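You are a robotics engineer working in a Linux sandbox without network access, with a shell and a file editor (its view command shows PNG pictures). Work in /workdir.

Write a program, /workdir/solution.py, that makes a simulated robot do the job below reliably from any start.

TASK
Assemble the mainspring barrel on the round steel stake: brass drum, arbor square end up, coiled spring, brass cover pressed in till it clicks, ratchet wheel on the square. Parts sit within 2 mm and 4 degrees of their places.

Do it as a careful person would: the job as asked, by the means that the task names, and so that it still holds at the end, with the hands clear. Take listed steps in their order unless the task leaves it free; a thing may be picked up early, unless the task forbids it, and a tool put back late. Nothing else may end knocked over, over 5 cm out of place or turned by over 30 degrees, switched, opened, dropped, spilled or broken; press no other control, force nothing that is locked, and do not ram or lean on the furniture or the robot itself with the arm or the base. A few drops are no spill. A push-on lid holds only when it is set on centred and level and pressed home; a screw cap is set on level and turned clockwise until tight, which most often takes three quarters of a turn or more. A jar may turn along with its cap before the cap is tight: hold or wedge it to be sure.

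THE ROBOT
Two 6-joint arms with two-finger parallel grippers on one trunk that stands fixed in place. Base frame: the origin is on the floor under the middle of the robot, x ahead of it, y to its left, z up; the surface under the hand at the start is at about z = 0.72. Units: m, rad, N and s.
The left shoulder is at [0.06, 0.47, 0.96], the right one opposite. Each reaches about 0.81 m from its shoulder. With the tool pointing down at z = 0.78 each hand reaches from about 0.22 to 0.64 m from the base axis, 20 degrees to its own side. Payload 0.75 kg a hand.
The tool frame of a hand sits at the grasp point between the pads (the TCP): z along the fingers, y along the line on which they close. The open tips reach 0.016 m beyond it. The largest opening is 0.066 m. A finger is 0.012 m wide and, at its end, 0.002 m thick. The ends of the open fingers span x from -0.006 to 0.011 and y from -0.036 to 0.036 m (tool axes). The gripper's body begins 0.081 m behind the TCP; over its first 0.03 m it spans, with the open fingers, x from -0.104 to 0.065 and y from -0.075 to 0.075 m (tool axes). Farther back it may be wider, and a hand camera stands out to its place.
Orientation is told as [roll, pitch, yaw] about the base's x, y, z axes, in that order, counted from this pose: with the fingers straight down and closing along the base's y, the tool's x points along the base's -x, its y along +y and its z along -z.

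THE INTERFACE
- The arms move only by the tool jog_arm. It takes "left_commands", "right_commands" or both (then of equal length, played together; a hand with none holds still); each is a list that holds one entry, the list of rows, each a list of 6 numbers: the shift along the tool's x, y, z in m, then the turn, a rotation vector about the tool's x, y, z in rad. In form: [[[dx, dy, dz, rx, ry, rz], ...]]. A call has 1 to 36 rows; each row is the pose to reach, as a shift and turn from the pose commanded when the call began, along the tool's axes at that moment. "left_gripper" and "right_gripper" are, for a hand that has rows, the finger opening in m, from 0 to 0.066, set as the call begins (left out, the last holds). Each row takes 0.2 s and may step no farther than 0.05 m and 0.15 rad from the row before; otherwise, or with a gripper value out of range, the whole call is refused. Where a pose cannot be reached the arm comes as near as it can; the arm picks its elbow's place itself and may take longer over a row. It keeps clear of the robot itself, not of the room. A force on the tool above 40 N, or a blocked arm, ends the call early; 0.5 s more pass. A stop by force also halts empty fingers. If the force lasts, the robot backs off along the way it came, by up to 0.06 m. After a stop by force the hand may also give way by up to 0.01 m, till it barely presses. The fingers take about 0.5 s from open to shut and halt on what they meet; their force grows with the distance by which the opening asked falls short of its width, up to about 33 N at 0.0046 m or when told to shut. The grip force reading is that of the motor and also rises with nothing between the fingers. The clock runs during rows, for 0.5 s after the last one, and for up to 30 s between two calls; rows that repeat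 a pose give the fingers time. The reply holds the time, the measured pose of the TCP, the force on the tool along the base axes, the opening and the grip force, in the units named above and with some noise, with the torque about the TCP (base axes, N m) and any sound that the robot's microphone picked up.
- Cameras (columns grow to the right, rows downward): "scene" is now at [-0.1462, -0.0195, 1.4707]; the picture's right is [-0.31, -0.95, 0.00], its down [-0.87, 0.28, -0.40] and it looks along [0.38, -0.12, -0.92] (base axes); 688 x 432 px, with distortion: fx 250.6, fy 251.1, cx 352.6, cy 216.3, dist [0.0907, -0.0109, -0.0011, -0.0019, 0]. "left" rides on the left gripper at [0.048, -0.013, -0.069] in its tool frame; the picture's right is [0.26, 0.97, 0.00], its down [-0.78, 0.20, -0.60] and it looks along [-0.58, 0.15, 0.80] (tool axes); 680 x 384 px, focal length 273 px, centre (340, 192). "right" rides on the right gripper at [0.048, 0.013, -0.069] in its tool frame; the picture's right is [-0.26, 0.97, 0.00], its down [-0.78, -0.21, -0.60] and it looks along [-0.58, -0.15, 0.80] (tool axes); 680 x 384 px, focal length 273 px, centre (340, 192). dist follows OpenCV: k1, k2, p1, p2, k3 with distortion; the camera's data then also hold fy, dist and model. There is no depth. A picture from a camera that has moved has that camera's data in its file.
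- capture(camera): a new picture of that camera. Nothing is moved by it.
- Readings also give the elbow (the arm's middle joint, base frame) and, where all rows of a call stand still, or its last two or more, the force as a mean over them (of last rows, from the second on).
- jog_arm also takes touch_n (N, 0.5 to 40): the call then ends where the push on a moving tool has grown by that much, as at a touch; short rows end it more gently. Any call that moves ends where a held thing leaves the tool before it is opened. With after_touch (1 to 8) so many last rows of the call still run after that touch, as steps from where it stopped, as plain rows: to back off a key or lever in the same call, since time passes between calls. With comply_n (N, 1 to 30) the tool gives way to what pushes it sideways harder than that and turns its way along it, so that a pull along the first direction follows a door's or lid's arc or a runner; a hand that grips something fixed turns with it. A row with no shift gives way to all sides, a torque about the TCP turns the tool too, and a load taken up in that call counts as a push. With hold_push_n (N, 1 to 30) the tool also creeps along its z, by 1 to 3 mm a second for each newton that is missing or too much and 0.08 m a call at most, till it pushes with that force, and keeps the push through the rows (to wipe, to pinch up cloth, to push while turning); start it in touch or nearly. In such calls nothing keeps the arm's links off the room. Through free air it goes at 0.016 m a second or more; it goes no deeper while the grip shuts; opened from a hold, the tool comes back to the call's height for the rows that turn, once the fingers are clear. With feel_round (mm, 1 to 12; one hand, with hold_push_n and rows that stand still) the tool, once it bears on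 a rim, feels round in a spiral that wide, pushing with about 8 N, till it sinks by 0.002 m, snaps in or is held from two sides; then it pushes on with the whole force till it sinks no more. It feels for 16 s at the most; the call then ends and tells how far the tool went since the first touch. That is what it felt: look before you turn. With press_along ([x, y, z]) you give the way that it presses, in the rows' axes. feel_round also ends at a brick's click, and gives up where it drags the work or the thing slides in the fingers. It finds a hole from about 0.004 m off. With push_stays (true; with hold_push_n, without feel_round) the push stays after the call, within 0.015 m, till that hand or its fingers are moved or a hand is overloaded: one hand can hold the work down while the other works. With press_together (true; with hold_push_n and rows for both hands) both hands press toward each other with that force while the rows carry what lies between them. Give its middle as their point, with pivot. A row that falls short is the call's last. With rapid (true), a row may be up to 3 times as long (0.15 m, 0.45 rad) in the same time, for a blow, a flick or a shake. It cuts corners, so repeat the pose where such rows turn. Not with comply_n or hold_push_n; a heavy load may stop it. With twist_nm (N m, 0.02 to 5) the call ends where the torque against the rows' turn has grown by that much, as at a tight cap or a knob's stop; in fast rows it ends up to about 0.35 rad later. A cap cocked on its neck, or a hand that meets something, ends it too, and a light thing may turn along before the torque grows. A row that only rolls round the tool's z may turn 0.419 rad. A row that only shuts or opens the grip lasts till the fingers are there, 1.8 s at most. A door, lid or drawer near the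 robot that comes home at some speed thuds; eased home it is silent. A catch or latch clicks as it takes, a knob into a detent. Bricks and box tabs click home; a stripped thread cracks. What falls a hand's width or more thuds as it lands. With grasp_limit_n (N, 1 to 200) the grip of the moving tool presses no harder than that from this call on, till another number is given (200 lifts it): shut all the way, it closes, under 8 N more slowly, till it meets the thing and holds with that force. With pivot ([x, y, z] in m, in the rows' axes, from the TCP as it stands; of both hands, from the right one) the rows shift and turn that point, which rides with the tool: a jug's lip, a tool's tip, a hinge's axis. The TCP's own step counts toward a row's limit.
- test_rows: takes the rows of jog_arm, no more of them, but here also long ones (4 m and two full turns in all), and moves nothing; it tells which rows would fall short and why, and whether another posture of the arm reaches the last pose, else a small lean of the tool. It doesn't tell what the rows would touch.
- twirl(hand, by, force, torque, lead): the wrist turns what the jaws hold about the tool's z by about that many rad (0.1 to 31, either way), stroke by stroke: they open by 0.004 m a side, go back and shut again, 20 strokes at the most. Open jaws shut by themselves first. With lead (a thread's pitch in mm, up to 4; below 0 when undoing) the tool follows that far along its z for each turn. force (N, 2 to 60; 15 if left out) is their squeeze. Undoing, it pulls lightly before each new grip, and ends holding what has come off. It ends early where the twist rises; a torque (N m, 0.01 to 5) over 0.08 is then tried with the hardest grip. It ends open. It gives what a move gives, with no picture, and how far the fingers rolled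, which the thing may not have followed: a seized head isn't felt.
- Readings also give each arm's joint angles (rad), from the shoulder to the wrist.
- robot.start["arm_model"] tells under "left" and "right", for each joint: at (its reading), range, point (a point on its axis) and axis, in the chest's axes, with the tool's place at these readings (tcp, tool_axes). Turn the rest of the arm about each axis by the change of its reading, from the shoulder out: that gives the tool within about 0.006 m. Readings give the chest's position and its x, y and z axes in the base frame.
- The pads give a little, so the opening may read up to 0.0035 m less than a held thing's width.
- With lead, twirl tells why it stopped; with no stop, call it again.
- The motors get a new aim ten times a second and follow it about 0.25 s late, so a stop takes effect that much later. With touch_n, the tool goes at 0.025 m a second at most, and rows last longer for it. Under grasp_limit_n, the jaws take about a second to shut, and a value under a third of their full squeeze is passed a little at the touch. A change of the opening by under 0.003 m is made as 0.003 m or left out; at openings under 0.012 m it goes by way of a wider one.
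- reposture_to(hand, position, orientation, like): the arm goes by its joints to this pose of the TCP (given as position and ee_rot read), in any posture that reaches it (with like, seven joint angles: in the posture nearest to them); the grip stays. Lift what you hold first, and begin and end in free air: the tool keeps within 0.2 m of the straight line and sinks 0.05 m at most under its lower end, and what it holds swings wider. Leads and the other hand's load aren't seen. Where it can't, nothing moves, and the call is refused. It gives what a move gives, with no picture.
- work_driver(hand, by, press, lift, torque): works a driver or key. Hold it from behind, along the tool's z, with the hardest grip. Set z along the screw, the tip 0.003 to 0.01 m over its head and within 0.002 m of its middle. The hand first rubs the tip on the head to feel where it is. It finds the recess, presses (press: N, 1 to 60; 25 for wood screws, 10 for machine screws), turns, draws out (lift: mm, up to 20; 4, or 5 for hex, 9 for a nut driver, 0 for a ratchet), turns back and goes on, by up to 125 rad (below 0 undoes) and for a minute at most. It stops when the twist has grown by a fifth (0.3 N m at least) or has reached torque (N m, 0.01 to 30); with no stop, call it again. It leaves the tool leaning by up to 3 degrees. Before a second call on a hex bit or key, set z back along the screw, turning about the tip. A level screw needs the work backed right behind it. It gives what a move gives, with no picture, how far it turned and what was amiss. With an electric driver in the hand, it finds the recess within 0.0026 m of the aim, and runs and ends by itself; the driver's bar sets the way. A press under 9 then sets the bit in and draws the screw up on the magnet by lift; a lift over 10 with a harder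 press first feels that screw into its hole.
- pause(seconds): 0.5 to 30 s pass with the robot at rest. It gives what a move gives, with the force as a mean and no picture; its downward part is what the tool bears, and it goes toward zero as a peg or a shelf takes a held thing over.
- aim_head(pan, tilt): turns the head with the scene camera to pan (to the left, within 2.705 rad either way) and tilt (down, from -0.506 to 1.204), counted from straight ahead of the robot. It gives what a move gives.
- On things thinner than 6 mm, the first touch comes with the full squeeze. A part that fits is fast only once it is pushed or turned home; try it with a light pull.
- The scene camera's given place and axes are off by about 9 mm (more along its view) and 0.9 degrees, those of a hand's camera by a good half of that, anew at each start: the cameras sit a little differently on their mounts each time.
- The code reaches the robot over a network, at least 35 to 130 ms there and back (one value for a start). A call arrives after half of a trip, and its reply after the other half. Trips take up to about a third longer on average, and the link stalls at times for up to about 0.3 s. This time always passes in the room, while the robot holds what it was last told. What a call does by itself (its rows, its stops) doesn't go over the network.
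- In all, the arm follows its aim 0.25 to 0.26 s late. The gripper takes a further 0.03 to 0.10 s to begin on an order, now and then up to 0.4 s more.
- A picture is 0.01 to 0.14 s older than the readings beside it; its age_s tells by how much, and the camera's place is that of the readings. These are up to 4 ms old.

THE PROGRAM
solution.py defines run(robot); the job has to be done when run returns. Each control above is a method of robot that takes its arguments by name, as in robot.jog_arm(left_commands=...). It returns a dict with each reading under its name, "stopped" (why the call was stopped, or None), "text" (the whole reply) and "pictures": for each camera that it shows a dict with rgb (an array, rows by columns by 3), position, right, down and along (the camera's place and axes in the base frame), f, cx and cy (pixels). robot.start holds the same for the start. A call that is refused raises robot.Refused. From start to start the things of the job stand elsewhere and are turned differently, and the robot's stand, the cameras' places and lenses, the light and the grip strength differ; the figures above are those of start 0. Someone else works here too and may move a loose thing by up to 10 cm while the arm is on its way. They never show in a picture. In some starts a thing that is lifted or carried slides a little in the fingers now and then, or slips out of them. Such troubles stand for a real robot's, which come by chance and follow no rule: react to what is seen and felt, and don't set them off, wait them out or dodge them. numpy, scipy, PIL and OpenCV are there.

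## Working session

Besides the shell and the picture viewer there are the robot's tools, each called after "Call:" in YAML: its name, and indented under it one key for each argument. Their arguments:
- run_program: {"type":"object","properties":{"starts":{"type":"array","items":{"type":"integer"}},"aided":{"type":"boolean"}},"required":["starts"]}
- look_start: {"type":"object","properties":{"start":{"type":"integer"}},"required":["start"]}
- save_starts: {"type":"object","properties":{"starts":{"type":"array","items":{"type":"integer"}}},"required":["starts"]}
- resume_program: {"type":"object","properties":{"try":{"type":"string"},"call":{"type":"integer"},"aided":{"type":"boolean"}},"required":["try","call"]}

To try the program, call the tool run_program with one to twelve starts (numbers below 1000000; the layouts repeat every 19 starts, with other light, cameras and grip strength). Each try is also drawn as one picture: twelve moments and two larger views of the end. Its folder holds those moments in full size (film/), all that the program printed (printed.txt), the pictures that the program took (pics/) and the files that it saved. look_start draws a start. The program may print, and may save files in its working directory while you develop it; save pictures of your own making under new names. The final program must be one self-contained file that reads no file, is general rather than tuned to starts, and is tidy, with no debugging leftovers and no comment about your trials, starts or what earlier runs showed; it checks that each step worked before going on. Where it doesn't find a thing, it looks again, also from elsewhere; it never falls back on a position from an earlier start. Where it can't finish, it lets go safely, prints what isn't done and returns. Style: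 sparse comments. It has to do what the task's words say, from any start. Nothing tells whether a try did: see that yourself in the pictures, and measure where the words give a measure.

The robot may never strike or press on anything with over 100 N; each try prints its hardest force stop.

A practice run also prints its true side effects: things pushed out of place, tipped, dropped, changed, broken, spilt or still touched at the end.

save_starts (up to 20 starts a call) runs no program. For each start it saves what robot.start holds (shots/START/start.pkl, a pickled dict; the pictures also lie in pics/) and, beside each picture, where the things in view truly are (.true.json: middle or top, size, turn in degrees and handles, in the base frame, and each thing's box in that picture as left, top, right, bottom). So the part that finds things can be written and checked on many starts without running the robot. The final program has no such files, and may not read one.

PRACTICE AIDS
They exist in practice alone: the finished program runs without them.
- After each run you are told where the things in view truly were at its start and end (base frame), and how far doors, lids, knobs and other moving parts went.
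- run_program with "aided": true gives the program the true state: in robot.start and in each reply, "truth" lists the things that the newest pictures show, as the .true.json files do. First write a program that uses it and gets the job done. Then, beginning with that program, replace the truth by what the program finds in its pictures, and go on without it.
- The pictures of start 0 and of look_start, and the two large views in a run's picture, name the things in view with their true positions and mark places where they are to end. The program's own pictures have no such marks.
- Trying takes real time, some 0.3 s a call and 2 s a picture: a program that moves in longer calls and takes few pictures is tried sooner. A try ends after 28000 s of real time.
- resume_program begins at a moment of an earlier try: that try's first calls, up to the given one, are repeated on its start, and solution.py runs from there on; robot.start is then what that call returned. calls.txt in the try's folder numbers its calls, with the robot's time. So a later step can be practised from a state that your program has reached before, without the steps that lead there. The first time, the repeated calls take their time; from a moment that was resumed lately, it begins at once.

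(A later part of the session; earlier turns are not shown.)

Call:
run_program:
  starts: [130,131,132,133,134,135,136,137]
  aided: true

```text
start 130: the program ran to its end; ended at 888 s after 451 calls; force stops 0; side effects: none; picture: runs/038_start130/film.png
truly, at the start (base frame, m): toothed barrel drum middle [0.447, 0.207, 0.731], turned -78.0 degrees; barrel arbor middle [0.345, 0.265, 0.758], turned -108.0 degrees; coiled mainspring middle [0.283, 0.043, 0.727], turned 12.0 degrees; ratchet wheel middle [0.384, -0.061, 0.726], turned -52.0 degrees; barrel cover middle [0.329, 0.142, 0.725], turned 80.0 degrees; round steel stake middle [0.42, 0.1, 0.735], turned -90.0 degrees; arbor block middle [0.345, 0.265, 0.731], turned -108.0 degrees; socket switch middle [0.578, 0.084, 0.751], turned to -12.0 degrees (shut -12.0, open 12.0); solder reel middle [0.545, 0.205, 0.732], turned 90.0 degrees; steel parts tray middle [0.56, 0.325, 0.729], turned 92.0 degrees; lighter button middle [0.687, -0.062, 0.725], slid to -0.0 (shut 0.0, open 0.004); soldering iron rest middle [0.67, 0.23, 0.736], turned 90.0 degrees; orange lighter middle [0.723, -0.064, 0.725], turned -174.0 degrees
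truly, at the end (base frame, m): toothed barrel drum middle [0.421, 0.099, 0.757], turned -107.0 degrees; barrel arbor middle [0.421, 0.099, 0.766], turned -119.0 degrees; ratchet wheel middle [0.421, 0.099, 0.783], turned -29.0 degrees; barrel cover middle [0.421, 0.099, 0.772], turned -148.0 degrees; tub lid middle [0.538, -0.625, 0.756], turned 90.0 degrees; black screw tub middle [0.538, -0.625, 0.739], turned 90.0 degrees; steel parts tray middle [0.56, 0.325, 0.729], turned 92.0 degrees; arbor block middle [0.345, 0.266, 0.731], turned -108.0 degrees; solder reel middle [0.545, 0.205, 0.732], turned 90.0 degrees; stacked circuit board middle [0.721, -0.68, 0.746], turned 90.0 degrees
truly, parts that move: socket switch turns from -12 (shut) to 12 (open) degrees: -12 at the start, -12 to -12 on the way, -12 at the end; lighter button slides from 0 (shut) to 4 (open) mm: -0 at the start, -0 to -0 on the way, -0 at the end
staged cover 57 (array([386., 147., 740.]), 45)
trouble: staged
trouble: the cover does not lie free
staged cover 52 (array([375.,  71., 741.]), 52)
trouble: staged
trouble: the cover does not lie free
trouble: the stake was not seen past the part
staged ratchet 38 (array([328.,  77., 725.]), 180)
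trouble: staged
trouble: the ratchet was not found
trouble: the ratchet was not found
trouble: the ratchet was not found
trouble: the ratchet lies another way up
staged ratchet 40 (array([419.,  -6., 726.]), 0)
trouble: staged
assembled

start 131: the program ran to its end; ended at 633 s after 360 calls; force stops 0; side effects: none; picture: runs/038_start131/film.png
truly, at the start (base frame, m): toothed barrel drum middle [0.423, 0.205, 0.731], turned 18.0 degrees; barrel arbor middle [0.408, 0.296, 0.758], turned -89.0 degrees; coiled mainspring middle [0.412, -0.024, 0.727], turned 17.0 degrees; ratchet wheel middle [0.543, -0.096, 0.726], turned 55.0 degrees; barrel cover middle [0.303, 0.15, 0.725], turned 29.0 degrees; arbor block middle [0.408, 0.296, 0.731], turned -89.0 degrees; steel parts tray middle [0.61, 0.325, 0.729], turned 92.0 degrees; solder reel middle [0.595, 0.205, 0.732], turned 90.0 degrees; round steel stake middle [0.47, 0.1, 0.735], turned -90.0 degrees; socket switch middle [0.628, 0.085, 0.751], turned to -12.0 degrees (shut -12.0, open 12.0); soldering iron rest middle [0.72, 0.23, 0.736], turned 90.0 degrees
truly, at the end (base frame, m): toothed barrel drum middle [0.47, 0.1, 0.757], turned -11.0 degrees; barrel arbor middle [0.47, 0.1, 0.766], turned -115.0 degrees; coiled mainspring middle [0.469, 0.1, 0.757], turned 61.0 degrees; ratchet wheel middle [0.543, -0.096, 0.726], turned 55.0 degrees; barrel cover middle [0.536, 0.038, 0.725], turned -178.0 degrees; tub lid middle [0.588, -0.625, 0.756], turned 90.0 degrees; black screw tub middle [0.588, -0.625, 0.739], turned 90.0 degrees; arbor block middle [0.409, 0.295, 0.731], turned -89.0 degrees; steel parts tray middle [0.61, 0.325, 0.729], turned 92.0 degrees
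truly, parts that move: socket switch turns from -12 (shut) to 12 (open) degrees: -12 at the start, -12 to -12 on the way, -12 at the end; lighter button slides from 0 (shut) to 4 (open) mm: -0 at the start, -0 to -0 on the way, -0 at the end; meter dial turns from 0 (shut) to -100 (open) degrees: -0 at the start, -0 to -0 on the way, -0 at the end
staged cover 43 (array([501.,  34., 725.]), 180)
trouble: staged
trouble: the cover lies another way up
trouble: the right arm stopped short: stopped in row 10 (right hand): the held 
trouble: the right arm stopped short: out of reach
staged cover 47 (array([467.,  46., 741.]), 51)
trouble: staged
trouble: the cover does not lie free
trouble: the cover does not lie free
trouble: the cover does not lie free
trouble: the cover does not lie free
trouble: the cover does not lie free
trouble: the cover does not lie free
trouble: the cover does not lie free
gave up the cover does not lie free

start 132: the program ran to its end; ended at 1108 s after 635 calls; force stops 0; side effects: none; picture: runs/038_start132/film.png
truly, at the start (base frame, m): toothed barrel drum middle [0.407, 0.121, 0.731], turned 157.0 degrees; barrel arbor middle [0.4, 0.258, 0.758], turned -110.0 degrees; coiled mainspring middle [0.531, -0.096, 0.727], turned 10.0 degrees; ratchet wheel middle [0.536, 0.194, 0.726], turned 108.0 degrees; barrel cover middle [0.428, -0.092, 0.725], turned -124.0 degrees; arbor block middle [0.4, 0.258, 0.731], turned -110.0 degrees; round steel stake middle [0.52, 0.1, 0.735], turned -90.0 degrees; solder reel middle [0.645, 0.205, 0.732], turned 90.0 degrees; steel parts tray middle [0.66, 0.325, 0.729], turned 92.0 degrees; socket switch middle [0.678, 0.085, 0.751], turned to -12.0 degrees (shut -12.0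, open 12.0)
truly, at the end (base frame, m): toothed barrel drum middle [0.521, 0.1, 0.757], turned 125.0 degrees; barrel arbor middle [0.521, 0.099, 0.766], turned -155.0 degrees; ratchet wheel middle [0.521, 0.099, 0.783], turned -155.0 degrees; barrel cover middle [0.521, 0.1, 0.772], turned -122.0 degrees; tub lid middle [0.638, -0.625, 0.756], turned 90.0 degrees; arbor block middle [0.401, 0.258, 0.731], turned -110.0 degrees; black screw tub middle [0.638, -0.625, 0.739], turned 90.0 degrees; steel parts tray middle [0.66, 0.325, 0.729], turned 92.0 degrees
truly, parts that move: socket switch turns from -12 (shut) to 12 (open) degrees: -12 at the start, -12 to -12 on the way, -12 at the end; lighter button slides from 0 (shut) to 4 (open) mm: -0 at the start, -0 to -0 on the way, -0 at the end
staged cover 60 (array([489., 155., 725.]), 0)
trouble: staged
staged cover 37 (array([427., 118., 725.]), 180)
trouble: staged
trouble: the cover lies another way up
staged ratchet 26 (array([446., 126., 725.]), 180)
trouble: staged
trouble: the ratchet lies another way up
staged ratchet 30 (array([482., 143., 725.]), 180)
trouble: staged
trouble: the ratchet lies another way up
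trouble: the ratchet was not found
assembled

start 133: the program ran to its end; ended at 769 s after 374 calls; force stops 0; side effects: none; picture: runs/038_start133/film.png
truly, at the start (base frame, m): toothed barrel drum middle [0.315, 0.176, 0.731], turned 76.0 degrees; barrel arbor middle [0.405, 0.2, 0.758], turned -85.0 degrees; coiled mainspring middle [0.44, 0.11, 0.727], turned 66.0 degrees; ratchet wheel middle [0.32, -0.096, 0.726], turned 10.0 degrees; barrel cover middle [0.33, -0.326, 0.725], turned 128.0 degrees; arbor block middle [0.405, 0.2, 0.731], turned -85.0 degrees; round steel stake middle [0.42, 0.0, 0.735], turned -90.0 degrees; solder reel middle [0.545, 0.105, 0.732], turned 90.0 degrees; steel parts tray middle [0.56, 0.225, 0.729], turned 92.0 degrees; socket switch middle [0.578, -0.016, 0.751], turned to -12.0 degrees (shut -12.0, open 12.0); soldering iron rest middle [0.67, 0.13, 0.736], turned 90.0 degrees
truly, at the end (base frame, m): toothed barrel drum middle [0.42, -0.001, 0.757], turned -17.0 degrees; barrel arbor middle [0.42, -0.001, 0.766], turned -124.0 degrees; coiled mainspring middle [0.42, -0.001, 0.757], turned 58.0 degrees; ratchet wheel middle [0.32, -0.096, 0.726], turned 10.0 degrees; barrel cover middle [0.397, -0.041, 0.743], turned -71.0 degrees; tub lid middle [0.538, -0.725, 0.756], turned 90.0 degrees; black screw tub middle [0.538, -0.725, 0.739], turned 90.0 degrees; arbor block middle [0.405, 0.2, 0.731], turned -85.0 degrees; steel parts tray middle [0.56, 0.225, 0.729], turned 92.0 degrees
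truly, parts that move: socket switch turns from -12 (shut) to 12 (open) degrees: -12 at the start, -12 to -12 on the way, -12 at the end; meter dial turns from 0 (shut) to -100 (open) degrees: -0 at the start, -0 to -0 on the way, -0 at the end
trouble: the left arm stopped short: stopped in row 7 (left hand): the held thi
staged cover 47 (array([380., -29., 742.]), 65)
trouble: staged
trouble: the cover does not lie free
trouble: the cover was not found
trouble: the cover lies another way up
trouble: the cover lies another way up
trouble: the fingers did not get to the cover
trouble: the fingers did not get to the cover
trouble: the cover was not found
trouble: the cover was not found
trouble: the cover was not found
trouble: the cover was not found
trouble: the cover was not found
gave up the cover was not found

start 134: the program ran to its end; ended at 987 s after 600 calls; force stops 0; side effects: none; picture: runs/038_start134/film.png
truly, at the start (base frame, m): toothed barrel drum middle [0.397, 0.131, 0.731], turned 168.0 degrees; barrel arbor middle [0.456, 0.241, 0.758], turned -87.0 degrees; coiled mainspring middle [0.334, -0.146, 0.727], turned -38.0 degrees; ratchet wheel middle [0.33, -0.043, 0.726], turned -90.0 degrees; barrel cover middle [0.494, -0.094, 0.725], turned 62.0 degrees; round steel stake middle [0.42, 0.0, 0.735], turned -90.0 degrees; arbor block middle [0.456, 0.241, 0.731], turned -87.0 degrees; solder reel middle [0.545, 0.105, 0.732], turned 90.0 degrees; socket switch middle [0.578, -0.016, 0.751], turned to -12.0 degrees (shut -12.0, open 12.0); steel parts tray middle [0.56, 0.225, 0.729], turned 92.0 degrees; lighter button middle [0.687, -0.162, 0.725], slid to -0.0 (shut 0.0, open 0.004); soldering iron rest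 middle [0.67, 0.13, 0.736], turned 90.0 degrees; orange lighter middle [0.723, -0.164, 0.725], turned -174.0 degrees
truly, at the end (base frame, m): toothed barrel drum middle [0.421, -0.001, 0.757], turned 129.0 degrees; barrel arbor middle [0.421, -0.001, 0.766], turned -132.0 degrees; ratchet wheel middle [0.421, -0.001, 0.783], turned 138.0 degrees; barrel cover middle [0.421, -0.001, 0.772], turned 130.0 degrees; tub lid middle [0.538, -0.725, 0.756], turned 90.0 degrees; black screw tub middle [0.538, -0.725, 0.739], turned 90.0 degrees; arbor block middle [0.456, 0.24, 0.731], turned -87.0 degrees; steel parts tray middle [0.56, 0.225, 0.729], turned 92.0 degrees
truly, parts that move: socket switch turns from -12 (shut) to 12 (open) degrees: -12 at the start, -12 to -12 on the way, -12 at the end; lighter button slides from 0 (shut) to 4 (open) mm: -0 at the start, -0 to -0 on the way, -0 at the end; meter dial turns from 0 (shut) to -100 (open) degrees: -0 at the start, -0 to -0 on the way, -0 at the end
staged cover 64 (array([362.,  33., 725.]), 0)
trouble: staged
staged cover 43 (array([431.,  85., 725.]), 180)
trouble: staged
trouble: the cover lies another way up
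staged ratchet 51 (array([341., -15., 725.]), 180)
trouble: staged
trouble: the ratchet lies another way up
staged ratchet 37 (array([ 344., -109.,  727.]), 171)
trouble: staged
trouble: the ratchet lies another way up
trouble: a pose is out of reach
assembled

start 135: the program ran to its end; ended at 688 s after 336 calls; force stops 0; side effects: none; picture: runs/038_start135/film.png
truly, at the start (base frame, m): toothed barrel drum middle [0.417, 0.325, 0.731], turned 115.0 degrees; barrel arbor middle [0.598, 0.337, 0.758], turned -66.0 degrees; coiled mainspring middle [0.432, -0.082, 0.727], turned 81.0 degrees; ratchet wheel middle [0.451, 0.052, 0.726], turned 59.0 degrees; barrel cover middle [0.526, -0.146, 0.725], turned 64.0 degrees; arbor block middle [0.598, 0.337, 0.731], turned -66.0 degrees; round steel stake middle [0.57, 0.1, 0.735], turned -90.0 degrees; solder reel middle [0.695, 0.205, 0.732], turned 90.0 degrees; steel parts tray middle [0.71, 0.325, 0.729], turned 92.0 degrees
truly, at the end (base frame, m): toothed barrel drum middle [0.57, 0.099, 0.757], turned -107.0 degrees; barrel arbor middle [0.57, 0.099, 0.766], turned -104.0 degrees; coiled mainspring middle [0.57, 0.099, 0.757], turned 82.0 degrees; ratchet wheel middle [0.451, 0.052, 0.726], turned 59.0 degrees; barrel cover middle [0.592, 0.054, 0.742], turned 43.0 degrees; arbor block middle [0.597, 0.336, 0.731], turned -66.0 degrees; tub lid middle [0.688, -0.625, 0.756], turned 90.0 degrees; black screw tub middle [0.688, -0.625, 0.739], turned 90.0 degrees
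truly, parts that move: socket switch turns from -12 (shut) to 12 (open) degrees: -12 at the start, -12 to -12 on the way, -12 at the end
trouble: the drum was not found
trouble: the spring has slid to the very tips of the fingers
staged cover 35 (array([592.,  54., 742.]), 59)
trouble: staged
trouble: the cover does not lie free
trouble: the cover does not lie free
trouble: the cover does not lie free
trouble: the cover does not lie free
trouble: the cover does not lie free
trouble: the cover does not lie free
trouble: the cover does not lie free
trouble: the cover does not lie free
trouble: the cover does not lie free
trouble: the cover does not lie free
trouble: the cover does not lie free
gave up the cover does not lie free

start 136: the program ran to its end; ended at 711 s after 502 calls; force stops 0; side effects: none; picture: runs/038_start136/film.png
truly, at the start (base frame, m): toothed barrel drum middle [0.292, 0.165, 0.731], turned 74.0 degrees; barrel arbor middle [0.341, 0.284, 0.758], turned -65.0 degrees; coiled mainspring middle [0.337, -0.02, 0.727], turned 67.0 degrees; ratchet wheel middle [0.455, -0.07, 0.726], turned 89.0 degrees; barrel cover middle [0.461, -0.194, 0.725], turned 161.0 degrees; arbor block middle [0.341, 0.284, 0.731], turned -65.0 degrees; round steel stake middle [0.42, 0.1, 0.735], turned -90.0 degrees; solder reel middle [0.545, 0.205, 0.732], turned 90.0 degrees; socket switch middle [0.578, 0.084, 0.751], turned to -12.0 degrees (shut -12.0, open 12.0); steel parts tray middle [0.56, 0.325, 0.729], turned 92.0 degrees
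truly, at the end (base frame, m): toothed barrel drum middle [0.421, 0.099, 0.757], turned 49.0 degrees; barrel arbor middle [0.421, 0.099, 0.766], turned -84.0 degrees; ratchet wheel middle [0.421, 0.099, 0.783], turned 96.0 degrees; barrel cover middle [0.421, 0.099, 0.772], turned -48.0 degrees; tub lid middle [0.538, -0.625, 0.756], turned 90.0 degrees; black screw tub middle [0.538, -0.625, 0.739], turned 90.0 degrees; arbor block middle [0.34, 0.284, 0.731], turned -65.0 degrees; steel parts tray middle [0.56, 0.325, 0.729], turned 92.0 degrees; solder reel middle [0.545, 0.205, 0.732], turned 90.0 degrees; stacked circuit board middle [0.721, -0.68, 0.746], turned 90.0 degrees
truly, parts that move: socket switch turns from -12 (shut) to 12 (open) degrees: -12 at the start, -12 to -12 on the way, -12 at the end; lighter button slides from 0 (shut) to 4 (open) mm: -0 at the start, -0 to -0 on the way, -0 at the end; red power button slides from 0 (shut) to 3 (open) mm: -0 at the start, -0 to -0 on the way, -0 at the end; meter dial turns from 0 (shut) to -100 (open) degrees: -0 at the start, -0 to -0 on the way, -0 at the end
trouble: the left arm stopped short: out of reach
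trouble: the left arm stopped short: out of reach
trouble: the ratchet has slid to the very tips of the fingers
staged ratchet 46 (array([451.,  -6., 726.]), 0)
trouble: staged
staged ratchet 27 (array([372.,  67., 725.]), 180)
trouble: staged
trouble: the ratchet lies another way up
assembled

start 137: the program ran to its end; ended at 1083 s after 585 calls; force stops 0; side effects: none; picture: runs/038_start137/film.png
truly, at the start (base frame, m): toothed barrel drum middle [0.484, 0.101, 0.731], turned -149.0 degrees; barrel arbor middle [0.389, 0.21, 0.758], turned -125.0 degrees; coiled mainspring middle [0.522, -0.296, 0.727], turned 107.0 degrees; ratchet wheel middle [0.435, -0.112, 0.726], turned -153.0 degrees; barrel cover middle [0.375, 0.092, 0.725], turned 21.0 degrees; arbor block middle [0.389, 0.21, 0.731], turned -125.0 degrees; round steel stake middle [0.47, 0.0, 0.735], turned -90.0 degrees; steel parts tray middle [0.61, 0.225, 0.729], turned 92.0 degrees; solder reel middle [0.595, 0.105, 0.732], turned 90.0 degrees; socket switch middle [0.628, -0.016, 0.751], turned to -12.0 degrees (shut -12.0, open 12.0); soldering iron rest middle [0.72, 0.13, 0.736], turned 90.0 degrees
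truly, at the end (base frame, m): toothed barrel drum middle [0.471, 0.0, 0.757], turned -30.0 degrees; barrel arbor middle [0.471, 0.0, 0.766], turned -166.0 degrees; ratchet wheel middle [0.472, 0.0, 0.783], turned 104.0 degrees; barrel cover middle [0.471, 0.0, 0.772], turned -118.0 degrees; tub lid middle [0.588, -0.725, 0.756], turned 90.0 degrees; black screw tub middle [0.588, -0.725, 0.739], turned 90.0 degrees; arbor block middle [0.39, 0.209, 0.731], turned -125.0 degrees
truly, parts that move: socket switch turns from -12 (shut) to 12 (open) degrees: -12 at the start, -12 to -12 on the way, -12 at the end; lighter button slides from 0 (shut) to 4 (open) mm: -0 at the start, -0 to -0 on the way, -0 at the end
trouble: the cover was not found
staged cover 48 (array([454., -51., 741.]), 52)
trouble: staged
trouble: the cover does not lie free
trouble: the cover does not lie free
staged cover 42 (array([484.,  70., 725.]), 180)
trouble: staged
trouble: the cover lies another way up
staged ratchet 29 (array([399., -28., 728.]), 155)
trouble: staged
trouble: the ratchet lies another way up
staged ratchet 39 (array([390., -15., 725.]), 180)
trouble: staged
trouble: the ratchet lies another way up
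trouble: the right arm stopped short: out of reach
assembled
```

```bash
cd /workdir; ls; wc -l src/*.py; cat lg.sh; ls runs | tail -20
```

```text
__pycache__
build.py
chk.py
crop.py
data.py
dev.py
devlog.py
dims.py
exp.py
explib.py
ins.py
layouts.txt
lg.sh
lib.py
m2.py
meas.py
models.py
mont.py
moved.py
mv.py
outs.py
pics
plot.py
replay.py
runs
scenes.py
shots
slides.py
solution.py
src
start0
surv.py
tmp
tsurv.py
twide.py
v0.py
viz.py
zoom.py
  114 src/a_base.py
   93 src/b1_shape.py
   71 src/b2_parts.py
  245 src/b3_view.py
   65 src/c_kin.py
  199 src/d_arm.py
  116 src/e_hand.py
   38 src/f_plan.py
   70 src/g_survey.py
  506 src/h_job.py
    9 src/z_run.py
 1526 total
#!/bin/bash
# lg.sh run [from-pattern] : condensed log
grep -v "  trim \[\|  sink" /workdir/runs/$1/log.txt | sed -n "/${2:-.}/,\$p" | grep -v "^ *File\|^    \|Traceback\|^$" | cut -c1-${3:-170}
034_start98
034_start99
035_start127
036_start127
037_start130
037_start131
037_start132
037_start133
037_start134
037_start135
037_start136
037_start137
038_start130
038_start131
038_start132
038_start133
038_start134
038_start135
038_start136
038_start137
```

```bash
cd /workdir; cat src/h_job.py
```

```text
class Job:
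    """Keeps where the things are, and takes the parts to the stake one by one."""

    def __init__(self, robot):
        self.robot = robot
        self.hands = self.fitter, self.helper = [Hand(robot, side) for side in ("left", "right")]
        self.places = {}
        self.seats = {"stake": np.eye(4)}
        self.doubted = {name: [] for name in LOOKS}
        self.sighted, self.handled = set(), set()
        self.survey_error = np.zeros(3)
        self.stake_yaw = None
        self.footprints = []
        self.done = []
        self.setbacks = 0

    # Finding things

    def survey(self, names):
        for hand in self.hands:
            hand.park()
        self.robot.aim_head(pan=0.25 * np.sin(2.0 * self.setbacks), tilt=0.95)
        table = Survey(self.robot.capture(camera="scene")["pictures"]["scene"])
        for name in names:
            others = [(T[:3, 3], 25 + 0.5 * LOOKS[n].radius) for n, T in self.places.items() if n != name and n in LOOKS]
            look = LOOKS["drum"]._replace(height=38) if name == "stake" and "drum" in self.seats else LOOKS[name]
            spot = table.find(look, [(p - self.survey_error, r) for p, r in self.doubted[name] + others])
            self.sighted.discard(name)
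            self.places[name] = pose(p=spot + self.survey_error + UP * 10 * (name == "arbor"))
            D.log("survey", name, self.places[name][:3, 3], table.peak, D.truth(name))  #dev

    def shape(self, name):
        if name == "stake":
            return Group([(SHAPES[n], T) for n, T in self.seats.items()])
        return SHAPES["arbor in block" if name == "arbor" and name not in self.handled else name]

    def obstacles(self, *without):
        return np.vstack([apply(T, self.shape(n).corners()) for n, T in self.places.items() if n not in without])

    def refind(self, hand, view, name, reach, depth, tilt, least=1.0, guise=None, leans=NOTHING):
        """Updates a thing's place from a picture, where it may show in another guise. Tells whether it was there."""
        guise, place = guise or name, self.places[name]
        if len(leans):
            place = pose(p=place[:3, 3] + 10 * UP)
        elif guise == "spring" or guise.startswith("toppled"):
            tilt = 0.002
        fit, T = recognise(view, guise, self.shape(guise), inv(hand.camera) @ place, reach, depth, tilt, leans)
        if guise == "arbor":
            fit = min(fit, view.score(ARBOR_OVER_BLOCK, T) / 0.18)
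        if guise in HUBBED and reach > 20:
            fit = min(fit, view.score(SHAPES[guise + " hub"], T) / 0.08)
        spot = apply(hand.camera, T[:3, 3])
        # A look-alike of another size seems to hover, or to be sunk in the table.
        mistaken = abs(spot[2] - place[2, 3]) > 25
        mistaken |= reach > 60 and any(apart(spot, U[:3, 3]) < 25 for n, U in self.places.items() if n not in (name, "block"))
        if name.split()[-1] in self.handled and apart(spot, self.places["stake"][:3, 3]) < 20:
            mistaken |= spot[2] < self.places["stake"][2, 3] + PARTS[name.split()[-1]].seat - 8
        if fit > least and not mistaken:
            if upright(hand.camera @ T):
                hand.level(T)
            del self.places[name]
            self.places[guise] = hand.camera @ T
        D.log("refind", guise, fit, mistaken, "d", (hand.camera @ T - place)[:3, 3], "sag", np.degrees(rotvec(hand.sag[:3, :3])), "at", (hand.camera @ T)[:3, 3])  #dev
        return fit > least and not mistaken

    def seek(self, hand, view, name):
        """Looks for a thing far and wide. One that has been in the fingers may lie either way up, or lean on something."""
        part, spot = name.split()[-1], self.places[name][:3, 3]
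        guises, faint = [part], name == "stake" and self.done or name == "arbor" and name in self.handled
        searches = [(45, 10, 0.85 if faint else 1.0, NOTHING), (130, 10, 1.45, NOTHING)]
        if part in self.handled and spot[2] < TABLE + 100:
            guises += ["toppled " + part] * (part in TOPPLED)
            searches += [(45, 20, 1.2, LEANS)] * (part != "arbor")
            gap = apart(spot, self.places["stake"][:3, 3])
            if gap < 100:
                self.refind(hand, view, "stake", 30, 10, 0.07)
            if gap < 200 and spot[2] < TABLE + 15:
                view = view.without(view.hull(apply(inv(hand.camera) @ self.places["stake"], self.shape("stake").corners())))
        for reach, depth, least, leans in searches:
            for guise in guises:
                if self.refind(hand, view, name, reach, depth, 0.07, least, guise, leans):
                    self.sighted.add(guise)
                    if guise != name:
                        raise Trouble(f"the {part} lies another way up")
                    return
        raise Lost(name)

    def hold_at_stake(self):
        return self.fitter.held if self.fitter.cargo else planned_hold(self.fitter, "cover", self.places["stake"])

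    def beside_stake(self, yaw):
        """The fitting hand's pose from which it sees the stake past its part."""
        hand = self.fitter
        aside = rot(UP * yaw) @ [0.8, -0.6 * hand.outward, 0] * (18 + LOOKS[hand.cargo].radius + 8 * (self.setbacks % 3) if hand.cargo else 20)
        return stance(yaw, self.places["stake"][:3, 3] + aside + UP * CLEAR, self.hold_at_stake())

    def plan_stake_yaw(self):
        hand, stake = self.fitter, self.places["stake"]
        name, held, yaws = hand.cargo or "drum", self.hold_at_stake(), YAWS
        if name == "ratchet":
            yaws = heading(stake @ self.seats["arbor"]) - heading(stance(0, UP, held) @ held) + YAWS[::12]
        self.stake_yaw = self.choose_yaw(
            hand, lambda yaw: [self.beside_stake(yaw), stance(yaw, stake[:3, 3] + UP * PARTS[name].seat, held)],
            self.obstacles("stake", name), PARTS[name].width + 14, yaws, self.stake_yaw)

    def inspect(self):
        """Looks at the stake from just beside its axis. Returns the fit and the pose on the stake of each part."""
        hand = self.fitter
        for _ in range(4):
            spot = self.places["stake"][:3, 3]
            if hand.cargo or self.stake_yaw is None or hand.joints_for(self.beside_stake(self.stake_yaw)) is None:
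                self.plan_stake_yaw()
            hand.travel(self.beside_stake(self.stake_yaw), None if hand.cargo else 66)
            view = hand.look_past_cargo()
            self.seek(hand, view, "stake")
            if apart(spot, self.places["stake"][:3, 3]) < 15:
                break
        found = {name: self.fit_on_stake(view, name) for name in self.seats if name != "spring"}
        stake = found.pop("stake")[1]
        found = {name: (fit, inv(stake) @ T) for name, (fit, T) in found.items()}
        if "spring" in self.seats:
            coil, rim = (blue_share(view, apply(stake @ self.seats["drum"], circle(r, z, 48))) for r, z in ((16, 18.7), (25, 23.2)))
            found["spring"] = 1.5 * coil, lifted(PARTS["spring"].seat if rim < 0.05 else RIM - 3)
        self.places["stake"] = hand.camera @ stake
        for name, (fit, S) in found.items():
            D.log("  seat", name, fit, S[:3, 3], "tilt", np.degrees(S[:2, 2]), "spin", np.degrees(heading(self.places["stake"] @ S)), D.truth(name))  #dev
            if fit > 1 and apart(S[:3, 3], (0, 0)) < 2:
                self.seats[name] = pose(S[:3, :3], np.r_[S[:2, 3], PARTS[name].seat])
        D.show(view, [(self.shape("stake"), inv(hand.camera) @ self.places["stake"])], "stack")  #dev
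        return found

    def fit_on_stake(self, view, name):
        screens = [(SHAPES[n], inv(self.seats[name]) @ T) for n, T in self.seats.items() if n != name]
        T = inv(self.fitter.camera) @ self.places["stake"] @ self.seats[name]
        spin = 0.1 if name in KEYED else 1e-4
        prior = Prior(T, 0.2, 0.1, 0.04, spin, 12) if name == "arbor" else Prior(T, 1, 0.2 if name == "stake" else 2, 5e-4, spin)
        score, T = view.settle(Group([(SHAPES[name], np.eye(4))], screens), T, prior)
        return score / (0.2 if name == "ratchet" else 0.28), T

    def take_bearings(self):
        """Finds the stake, and from two sights of it how the fitting hand is turned against its readings."""
        hand, guess = self.fitter, self.places["stake"][:3, 3]
        self.inspect()
        error = (self.places["stake"][:3, 3] - guess) * [1, 1, 0]
        if np.linalg.norm(error) < 45:
            self.survey_error = self.survey_error + error
            self.places.update({n: shifted(T, error) for n, T in self.places.items() if n != "stake"})
        sights = []
        for way in (-1, 1):
            hand.glide(stance(self.stake_yaw, self.places["stake"][:3, 3] + UP * CLEAR + way * 25 * hand.frame[:3, 1], self.hold_at_stake()))
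            if self.refind(hand, hand.look(), "stake", 12, 3, 0.02):
                sights.append(complex(*(hand.frame - self.places["stake"])[:2, 3]))
                sights.append(complex(*hand.frame[:2, 3]))
        if len(sights) == 4:
            turn = np.angle((sights[3] - sights[1]) / (sights[2] - sights[0]))
            hand.sag = hand.sag @ pose(rot(hand.frame[2, :3] * turn))
            hand.sags = [(hand.q, hand.sag)]
            D.log("yaw error", np.degrees(turn))  #dev

    # Fetching

    def choose_yaw(self, hand, frames_at, obstacles, opening, yaws=YAWS, so_far=None, extra=lambda yaw: 0.0):
        """The best way to turn the hand for the poses that go with it."""
        options = []
        for yaw in yaws:
            cost = effort(hand, frames_at(yaw), obstacles, opening)
            if cost < np.inf:
                cost += extra(yaw) - (so_far is not None and abs(wrap(yaw - so_far)) < 0.1)
                options.append((cost + 0.5 * self.setbacks * (1 + np.sin(3 * yaw + 2 * self.setbacks)), yaw))
        for cost, yaw in sorted(options):
            high, low = frames_at(yaw)
            if cost < np.inf and hand.reaches([high, shifted(low, -15 * UP)]):
                D.log("yaw", hand.side, yaw, "cost", cost, hand.joints_for(low))  #dev
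                return yaw
        raise Misfit("no pose of the hand reaches there")

    def square_cost(self, yaw, held):
        """The effort at the stake with the ratchet wheel turned to the arbor's square, if it is picked up at this yaw."""
        stake = self.places["stake"]
        yaw += heading(stake @ self.seats["arbor"]) - heading(self.places["ratchet"])
        return min(effort(self.fitter, [stance(yaw + turn, stake[:3, 3] + UP * z, held) for z in (CLEAR, 57)], NOTHING, 0)
                   for turn in YAWS[::12])

    def shove(self, hand, name):
        """Pushes a part away from its neighbour with the shut fingers."""
        place, radius, obstacles = self.places[name], LOOKS[name].radius, self.obstacles(name)
        corners = apply(place, self.shape(name).corners())
        target = corners.mean(0) + 0.5 * radius * (place[:3, 2] * place[2, 2] - UP)
        target[2] = max(target[2] - 5, min(corners[:, 2].min(), place[2, 3]) + 3)
        options = []
        for way in circle(1, 0, 24):
            path = [pose(hand.frame[:3, :3], target + way * s) for s in np.linspace(-radius - 14, 14, 8)]
            goal = np.r_[target[:2], TABLE] + way * (radius + 14)
            if all(clearance(T, 0, obstacles) > 2 and hand.joints_for(T) is not None for T in path):
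                room = min(12, *(clearance(T, 0, obstacles) for T in path))
                options.append((room + 0.3 * apart(obstacles.T, goal).min() - 0.1 * apart(self.fitter.chain.shoulder, goal), path, goal))
        self.places[name] = pose(p=np.r_[target[:2], TABLE])
        if options:
            _, (start, *_, end), goal = best(options)
            D.log("shove", start[:3, 3], end[:3, 3], _)  #dev
            hand.glide(shifted(start, UP * (hand.frame - start)[2, 3]), grip=0)
            hand.glide(shifted(start, 12 * UP), 6)
            if hand.sink(start):
                hand.glide(end, 4)
                self.places[name] = pose(p=goal)
        raise Trouble(f"the {name} does not lie free")

    def grasp(self, hand, name):
        part = PARTS[name]
        held = planned_hold(hand, name, self.places[name], self.places["stake" if hand is self.fitter else name])
        opening = {"cover": 27, "ratchet": 23}.get(name, min(66, part.width + 18))

        def extra(yaw):
            if name == "toppled arbor":
                return 100 * wrap(yaw - heading(self.places[name])) ** 2
            cost = sum(5 * np.cos(yaw - heading(other.frame)) ** 2 for other in self.hands if other.cargo)
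            return cost + (self.square_cost(yaw, held) if name == "ratchet" and hand is self.fitter else 0)

        def over(z, yaw):
            return stance(yaw, self.places[name][:3, 3] + UP * z, held)

        yaw = None
        for look in range(4):
            high = max(65, TABLE + CLEAR + 10 - part.grasp - self.places[name][2, 3])
            yaw = self.choose_yaw(hand, lambda y: [over(high, y), over(0, y)], self.obstacles(name), opening, YAWS, yaw, extra)
            if look and abs(wrap(yaw - heading(hand.frame))) < 0.3 and apart(hand.frame[:3, 3], over(0, yaw)[:3, 3]) < 30:
                break
            hand.travel(over(high, yaw), grip=66)
            self.seek(hand, hand.look(), name)
            movable = name != "arbor" and apart(self.places[name][:3, 3], self.places["stake"][:3, 3]) > 15
            if movable and not upright(self.places[name]):
                self.shove(hand, name)
        if movable and clearance(over(0, yaw), opening, self.obstacles(name)) < 1:
            self.shove(hand, name)
        hand.glide(over(part.top + 12 - part.grasp, yaw))
        if not self.refind(hand, hand.look(), name, 12, 4, 0.02):
            raise Lost(name)
        # For a low hold the finger tips go down till they rest on the part's disc, or on the table.
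        hover, end = (10, -6) if part.grasp < 6 else (7, 0)
        for _ in range(3):
            hand.glide(over(hover, yaw), 4, opening)
            if not self.refind(hand, hand.look(), name, 4, 2, 0.02):
                raise Lost(name)
            hand.trim(over(hover - 4, yaw)[:3, 3], (0, 0, 0), 1.5)
            hand.sink(over(end, yaw), give=4.5)
            miss = (hand.frame - over(0, yaw))[:3, 3] @ rot(UP * yaw)
            D.log("grasp miss", miss)  #dev
            if np.all(np.abs(miss) < [2.8, 4.5, 2.8]):
                return hand.grip(name, self.places[name])
        raise Trouble(f"the fingers did not get to the {name}")

    def pick(self, hand, name):
        self.grasp(hand, name)
        self.footprints += [T[:2, 3] for n, T in self.places.items() if n in (name, "stake") or name == "drum"]
        if name == "arbor":
            self.places.setdefault("block", self.places[name] @ lifted(-10))
        self.handled.add(name)
        hand.rise(TABLE + CLEAR)
        hand.look_past_cargo()

    def turn_up(self, name):
        """One hand takes a part that has fallen over, and holds it upright for the other."""
        toppled = "toppled " + name
        self.places.pop(name, None)
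        place = self.places[toppled]

        def unfitness(hand):
            hold, yaws = planned_hold(hand, toppled, place), [heading(place)] if name == "arbor" else YAWS[::2]
            cost = min(effort(hand, [stance(y, place[:3, 3] + UP * z, hold) for z in (CLEAR, 0)], self.obstacles(toppled), 66) for y in yaws)
            return not hand.cargo, cost + 2 * (hand is self.fitter), apart(hand.chain.shoulder, place[:3, 3])

        giver, taker = sorted(self.hands, key=unfitness)
        taker.park()
        if not giver.cargo:
            self.grasp(giver, toppled)
        giver.rise(TABLE + CLEAR)
        held, spot = giver.held @ TOPPLED[name], np.array([350, -40 * giver.outward, TABLE + 320])
        yaw = self.choose_yaw(giver, lambda y: [stance(y, spot, held)] * 2, NOTHING, 0, extra=lambda y: -3 * stance(y, spot, held)[0, 2])
        giver.travel(stance(yaw, spot, held))
        self.places[name] = pose(p=spot)
        sags = taker.sags
        try:
            self.grasp(taker, name)
        finally:
            taker.sags = sags
        giver.let_go()
        del self.places[toppled]
        taker.rise(spot[2] + 80)
        giver.park()
        taker.look_past_cargo()

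    def free_spot(self, hand):
        """A bare spot for the hand's part among the places where things have stood, which the fitting hand reaches well."""
        name = hand.cargo
        outline = cv2.convexHull(np.array(self.footprints, np.float32))
        obstacles, options = self.obstacles(name), []
        for x, y in np.mgrid[200:700:20, -300:300:20].reshape(2, -1).T.astype(float):
            spot = np.array([x, y, TABLE])
            faults = [60 - apart(obstacles.T, spot).min(), -cv2.pointPolygonTest(outline, (x, y), True) - 10,
                      apart(self.fitter.chain.shoulder, spot) - 600, apart(hand.chain.shoulder, spot) - 620]
            options.append((np.maximum(faults, 0) @ [0.3, 0.3, 0.05, 0.05], spot))

        def ease(spot):
            holds = planned_hold(self.fitter, name, pose(p=spot), self.places["stake"]), hand.held
            return -sum(min(effort(arm, [stance(yaw, spot, held)], obstacles, 66) for yaw in YAWS[::2])
                        for arm, held in zip((self.fitter, hand), holds))

        return best((ease(spot) - fault, spot) for fault, spot in sorted(options, key=lambda option: option[0])[:30])[1]

    def put_back(self, hand):
        origin = self.places[hand.cargo][:3, 3]
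        bare = origin[2] < TABLE + 15 and hand.cargo != "arbor" and apart(self.obstacles(hand.cargo).T, origin).min() > 50
        self.put_down(hand, origin if bare else self.free_spot(hand))

    def put_down(self, hand, spot):
        name = hand.cargo
        D.log("spot", spot)  #dev
        yaw = self.choose_yaw(hand, lambda y: [stance(y, spot + UP * z, hand.held) for z in (CLEAR, 0)],
                              self.obstacles(name), PARTS[name].width + 14, so_far=heading(hand.frame))
        hand.travel(stance(yaw, spot + UP * CLEAR, hand.held))
        hand.glide(stance(yaw, spot + UP * 25, hand.held))
        if hand.sink(stance(yaw, spot - UP * 35, hand.held), hand.held[:3, 3]):
            raise Trouble("the table was not felt")
        self.places[name] = hand.frame @ hand.held
        hand.relax()
        hand.let_go()
        hand.rise(TABLE + CLEAR)

    def fetch(self, name):
        if "toppled " + name in self.places:
            self.turn_up(name)
        elif not self.helper.cargo and name != "arbor":
            far, near = (apart(self.places[name][:3, 3], hand.chain.shoulder) for hand in (self.fitter, self.helper))
            if far > max(660, near):
                self.fitter.park()
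                self.pick(self.helper, name)
        if self.helper.cargo:
            self.put_down(self.helper, self.free_spot(self.helper))
        self.helper.park()
        if not self.fitter.cargo:
            self.pick(self.fitter, name)

    # Fitting

    def axis_point(self, name, z):
        """The point, z over the table, on the axis that the part goes onto."""
        stake = self.places["stake"]
        if name in ("cover", "ratchet"):
            point = apply(stake @ self.seats["arbor"], UP * PARTS["arbor"].top)
        else:
            point = (stake @ self.seats.get("drum", np.eye(4)))[:3, 3]
        return np.r_[point[:2], stake[2, 3] + z]

    def over_axis(self, z):
        """The fitting hand's pose that has its part on the axis, z over the table."""
        hand = self.fitter
        frame = stance(self.stake_yaw, self.axis_point(hand.cargo, z), hand.held)
        if hand.cargo == "ratchet":
            turn = wrap(heading(self.places["stake"] @ self.seats["arbor"]) - heading(frame @ hand.held), np.pi / 2)
            frame = stance(self.stake_yaw + turn, self.axis_point(hand.cargo, z), hand.held)
        return frame

    def height(self):
        return (self.fitter.frame @ self.fitter.held - self.places["stake"])[2, 3]

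    def state(self, tag):  #dev
        hand = self.fitter  #dev
        D.log(tag, (hand.frame @ hand.held)[:3, 3] - self.axis_point(hand.cargo, 0), "lag", 1000 * (hand.q - hand.aim), hand.reply[hand.side + "_contact_force"])  #dev

    def line_up(self, z, within, offset=np.zeros(3)):
        """Has the part hover on the axis, clear of a height."""
        hand = self.fitter
        hand.glide(self.over_axis(z + 5), step=4)
        if not self.refind(hand, hand.look_past_cargo(), "stake", 6, 1, 0.002, least=0.8):
            raise Trouble("the stake was not seen past the part")
        hand.trim(self.axis_point(hand.cargo, z + 1) + offset, hand.held[:3, 3], within)

    def enter(self, name):
        hand, part = self.fitter, PARTS[name]
        self.inspect()
        if name == "spring":
            self.line_up(PARTS["arbor"].seat + PARTS["arbor"].top, 1.5)
        elif part.entry < 70:
            hand.glide(self.over_axis(CLEAR - 20))
        for attempt in range(5):
            offset = rot(UP * 2.1 * attempt)[0] * 0.7 * (attempt > 1)
            self.line_up(part.entry, 0.5, offset)
            hand.picture()  #dev
            for force in (0, 1.5, 2.5, 3.5):
                if force:
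                    hand.stir(self.axis_point(name, 0) + offset, hand.held[:3, 3], force)
                hand.sink(shifted(self.over_axis(SPRING_RELEASE if name == "spring" else part.entry - 8), offset), hand.held[:3, 3])
                self.state("stirred" if force else "down")  #dev
                if self.height() < part.entry - (4.5 if name == "spring" else 2.5):
                    return
        raise Misfit(f"the {name} did not go in")

    def press(self):
        hand = self.fitter
        for _ in range(11):
            if hand.snapped:
                return
            step = hand.lean_on(-2.5 * UP, hand.held[:3, 3])
            hand.send([hand.aim + step * s for s in (0.33, 0.67, 1)])
            self.state("press")  #dev

    def seat(self, name):
        hand, part = self.fitter, PARTS[name]
        hand.snapped = False
        for force in (0, 1.5, 2.5):
            if force:
                hand.stir(self.axis_point(name, 0), hand.held[:3, 3], force)
            hand.sink(self.over_axis(SPRING_RELEASE if name == "spring" else part.seat - 5), hand.held[:3, 3])
            self.state("end")  #dev
            if name == "spring" or self.height() < part.seat + (4.5 if name == "cover" else 2.5):
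                break
        if name == "cover":
            self.press()
        hand.relax()
        if name == "spring":
            D.log("over rim", hand.lowest() - self.places["stake"][2, 3] - RIM)  #dev
            hand.inch_up(self.places["stake"][2, 3] + RIM + 0.8)
        self.leave_on_stake(name)
        hand.let_go({"arbor": 6, "spring": 3.5}.get(name, 14))
        hand.rise(TABLE + CLEAR)

    def leave_on_stake(self, name):
        self.seats[name] = spun(heading(inv(self.places["stake"]) @ self.fitter.frame @ self.fitter.held)) @ lifted(PARTS[name].seat)
        del self.places[name]

    def check(self, name):
        """Looks whether a part sits in its place; if not, it counts as loose again."""
        part = PARTS[name]
        for _ in range(2):
            fit, S = self.inspect()[name]
            slack = {"ratchet": 3.5, "cover": 4 if self.fitter.snapped else 1}.get(name, 2.5)
            if fit > 1 and apart(S[:3, 3], (0, 0)) < 2 and S[2, 3] < part.seat + slack:
                return
        del self.seats[name]
        self.places[name] = self.places["stake"] @ (S if fit > 1 else lifted((part.entry + part.seat) / 2))
        raise Trouble(f"the {name} is not in its place")

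    def recover(self, trouble):
        D.log("TROUBLE", repr(trouble))  #dev
        print("trouble:", str(trouble)[:70])  #dev
        for hand in self.hands:
            if hand.cargo and not hand.holds():
                name, spot = hand.cargo, (hand.frame @ hand.held)[:3, 3]
                self.places[name] = pose(p=np.r_[spot[:2], TABLE])
                if hand is self.fitter and name in ORDER and apart(spot, self.places["stake"][:3, 3]) < 25:
                    self.leave_on_stake(name)
                hand.let_go()
            hand.resync()
            hand.rise(TABLE + CLEAR)
        if isinstance(trouble, Lost) and "toppled " + trouble.name not in self.places:
            if trouble.name not in self.sighted or self.setbacks > 3:
                self.doubted[trouble.name] = self.doubted[trouble.name][-2:] + [(self.places[trouble.name][:3, 3], 35)]
            if trouble.name in self.handled and self.setbacks % 4 == 3:
                self.places[trouble.name] = self.places["stake"] @ lifted(RIM - 5)
            else:
                self.survey([trouble.name])
        for hand in self.hands:
            if hand.cargo and (isinstance(trouble, Misfit) or self.setbacks % 4 == 0):
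                self.put_back(hand)

    def persist(self, step, *args):
        trouble = None
        for self.setbacks in range(13):
            try:
                if trouble:
                    self.recover(trouble)
                return step(*args)
            except (Trouble, self.robot.Refused) as new:
                trouble = new
        raise trouble

    def fit(self, name):
        if name not in self.seats:
            if self.fitter.cargo != name:
                self.fetch(name)
            self.enter(name)
            self.seat(name)
        self.check(name)

    def assemble(self):
        for hand in self.hands:
            self.persist(hand.get_ready)
        self.survey(("stake", "drum", "spring", "arbor", "cover", "ratchet"))
        self.fitter, self.helper = sorted(self.hands, key=lambda hand: sum(
            apart(hand.chain.shoulder, self.places[name][:3, 3]) for name in ("stake", "arbor")))
        self.persist(self.take_bearings)
        for name in ORDER:
            D.log("=====", name)  #dev
            D.checkpoint(self, name)  #dev
            self.persist(self.fit, name)
            self.done.append(name)
        self.fitter.park()

    def give_up(self):
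        for hand in self.hands:
            with contextlib.suppress(Trouble, self.robot.Refused):
                hand.resync()
                hand.rise(TABLE + CLEAR)
                if hand.holds():
                    self.put_back(hand)
                hand.park()
```

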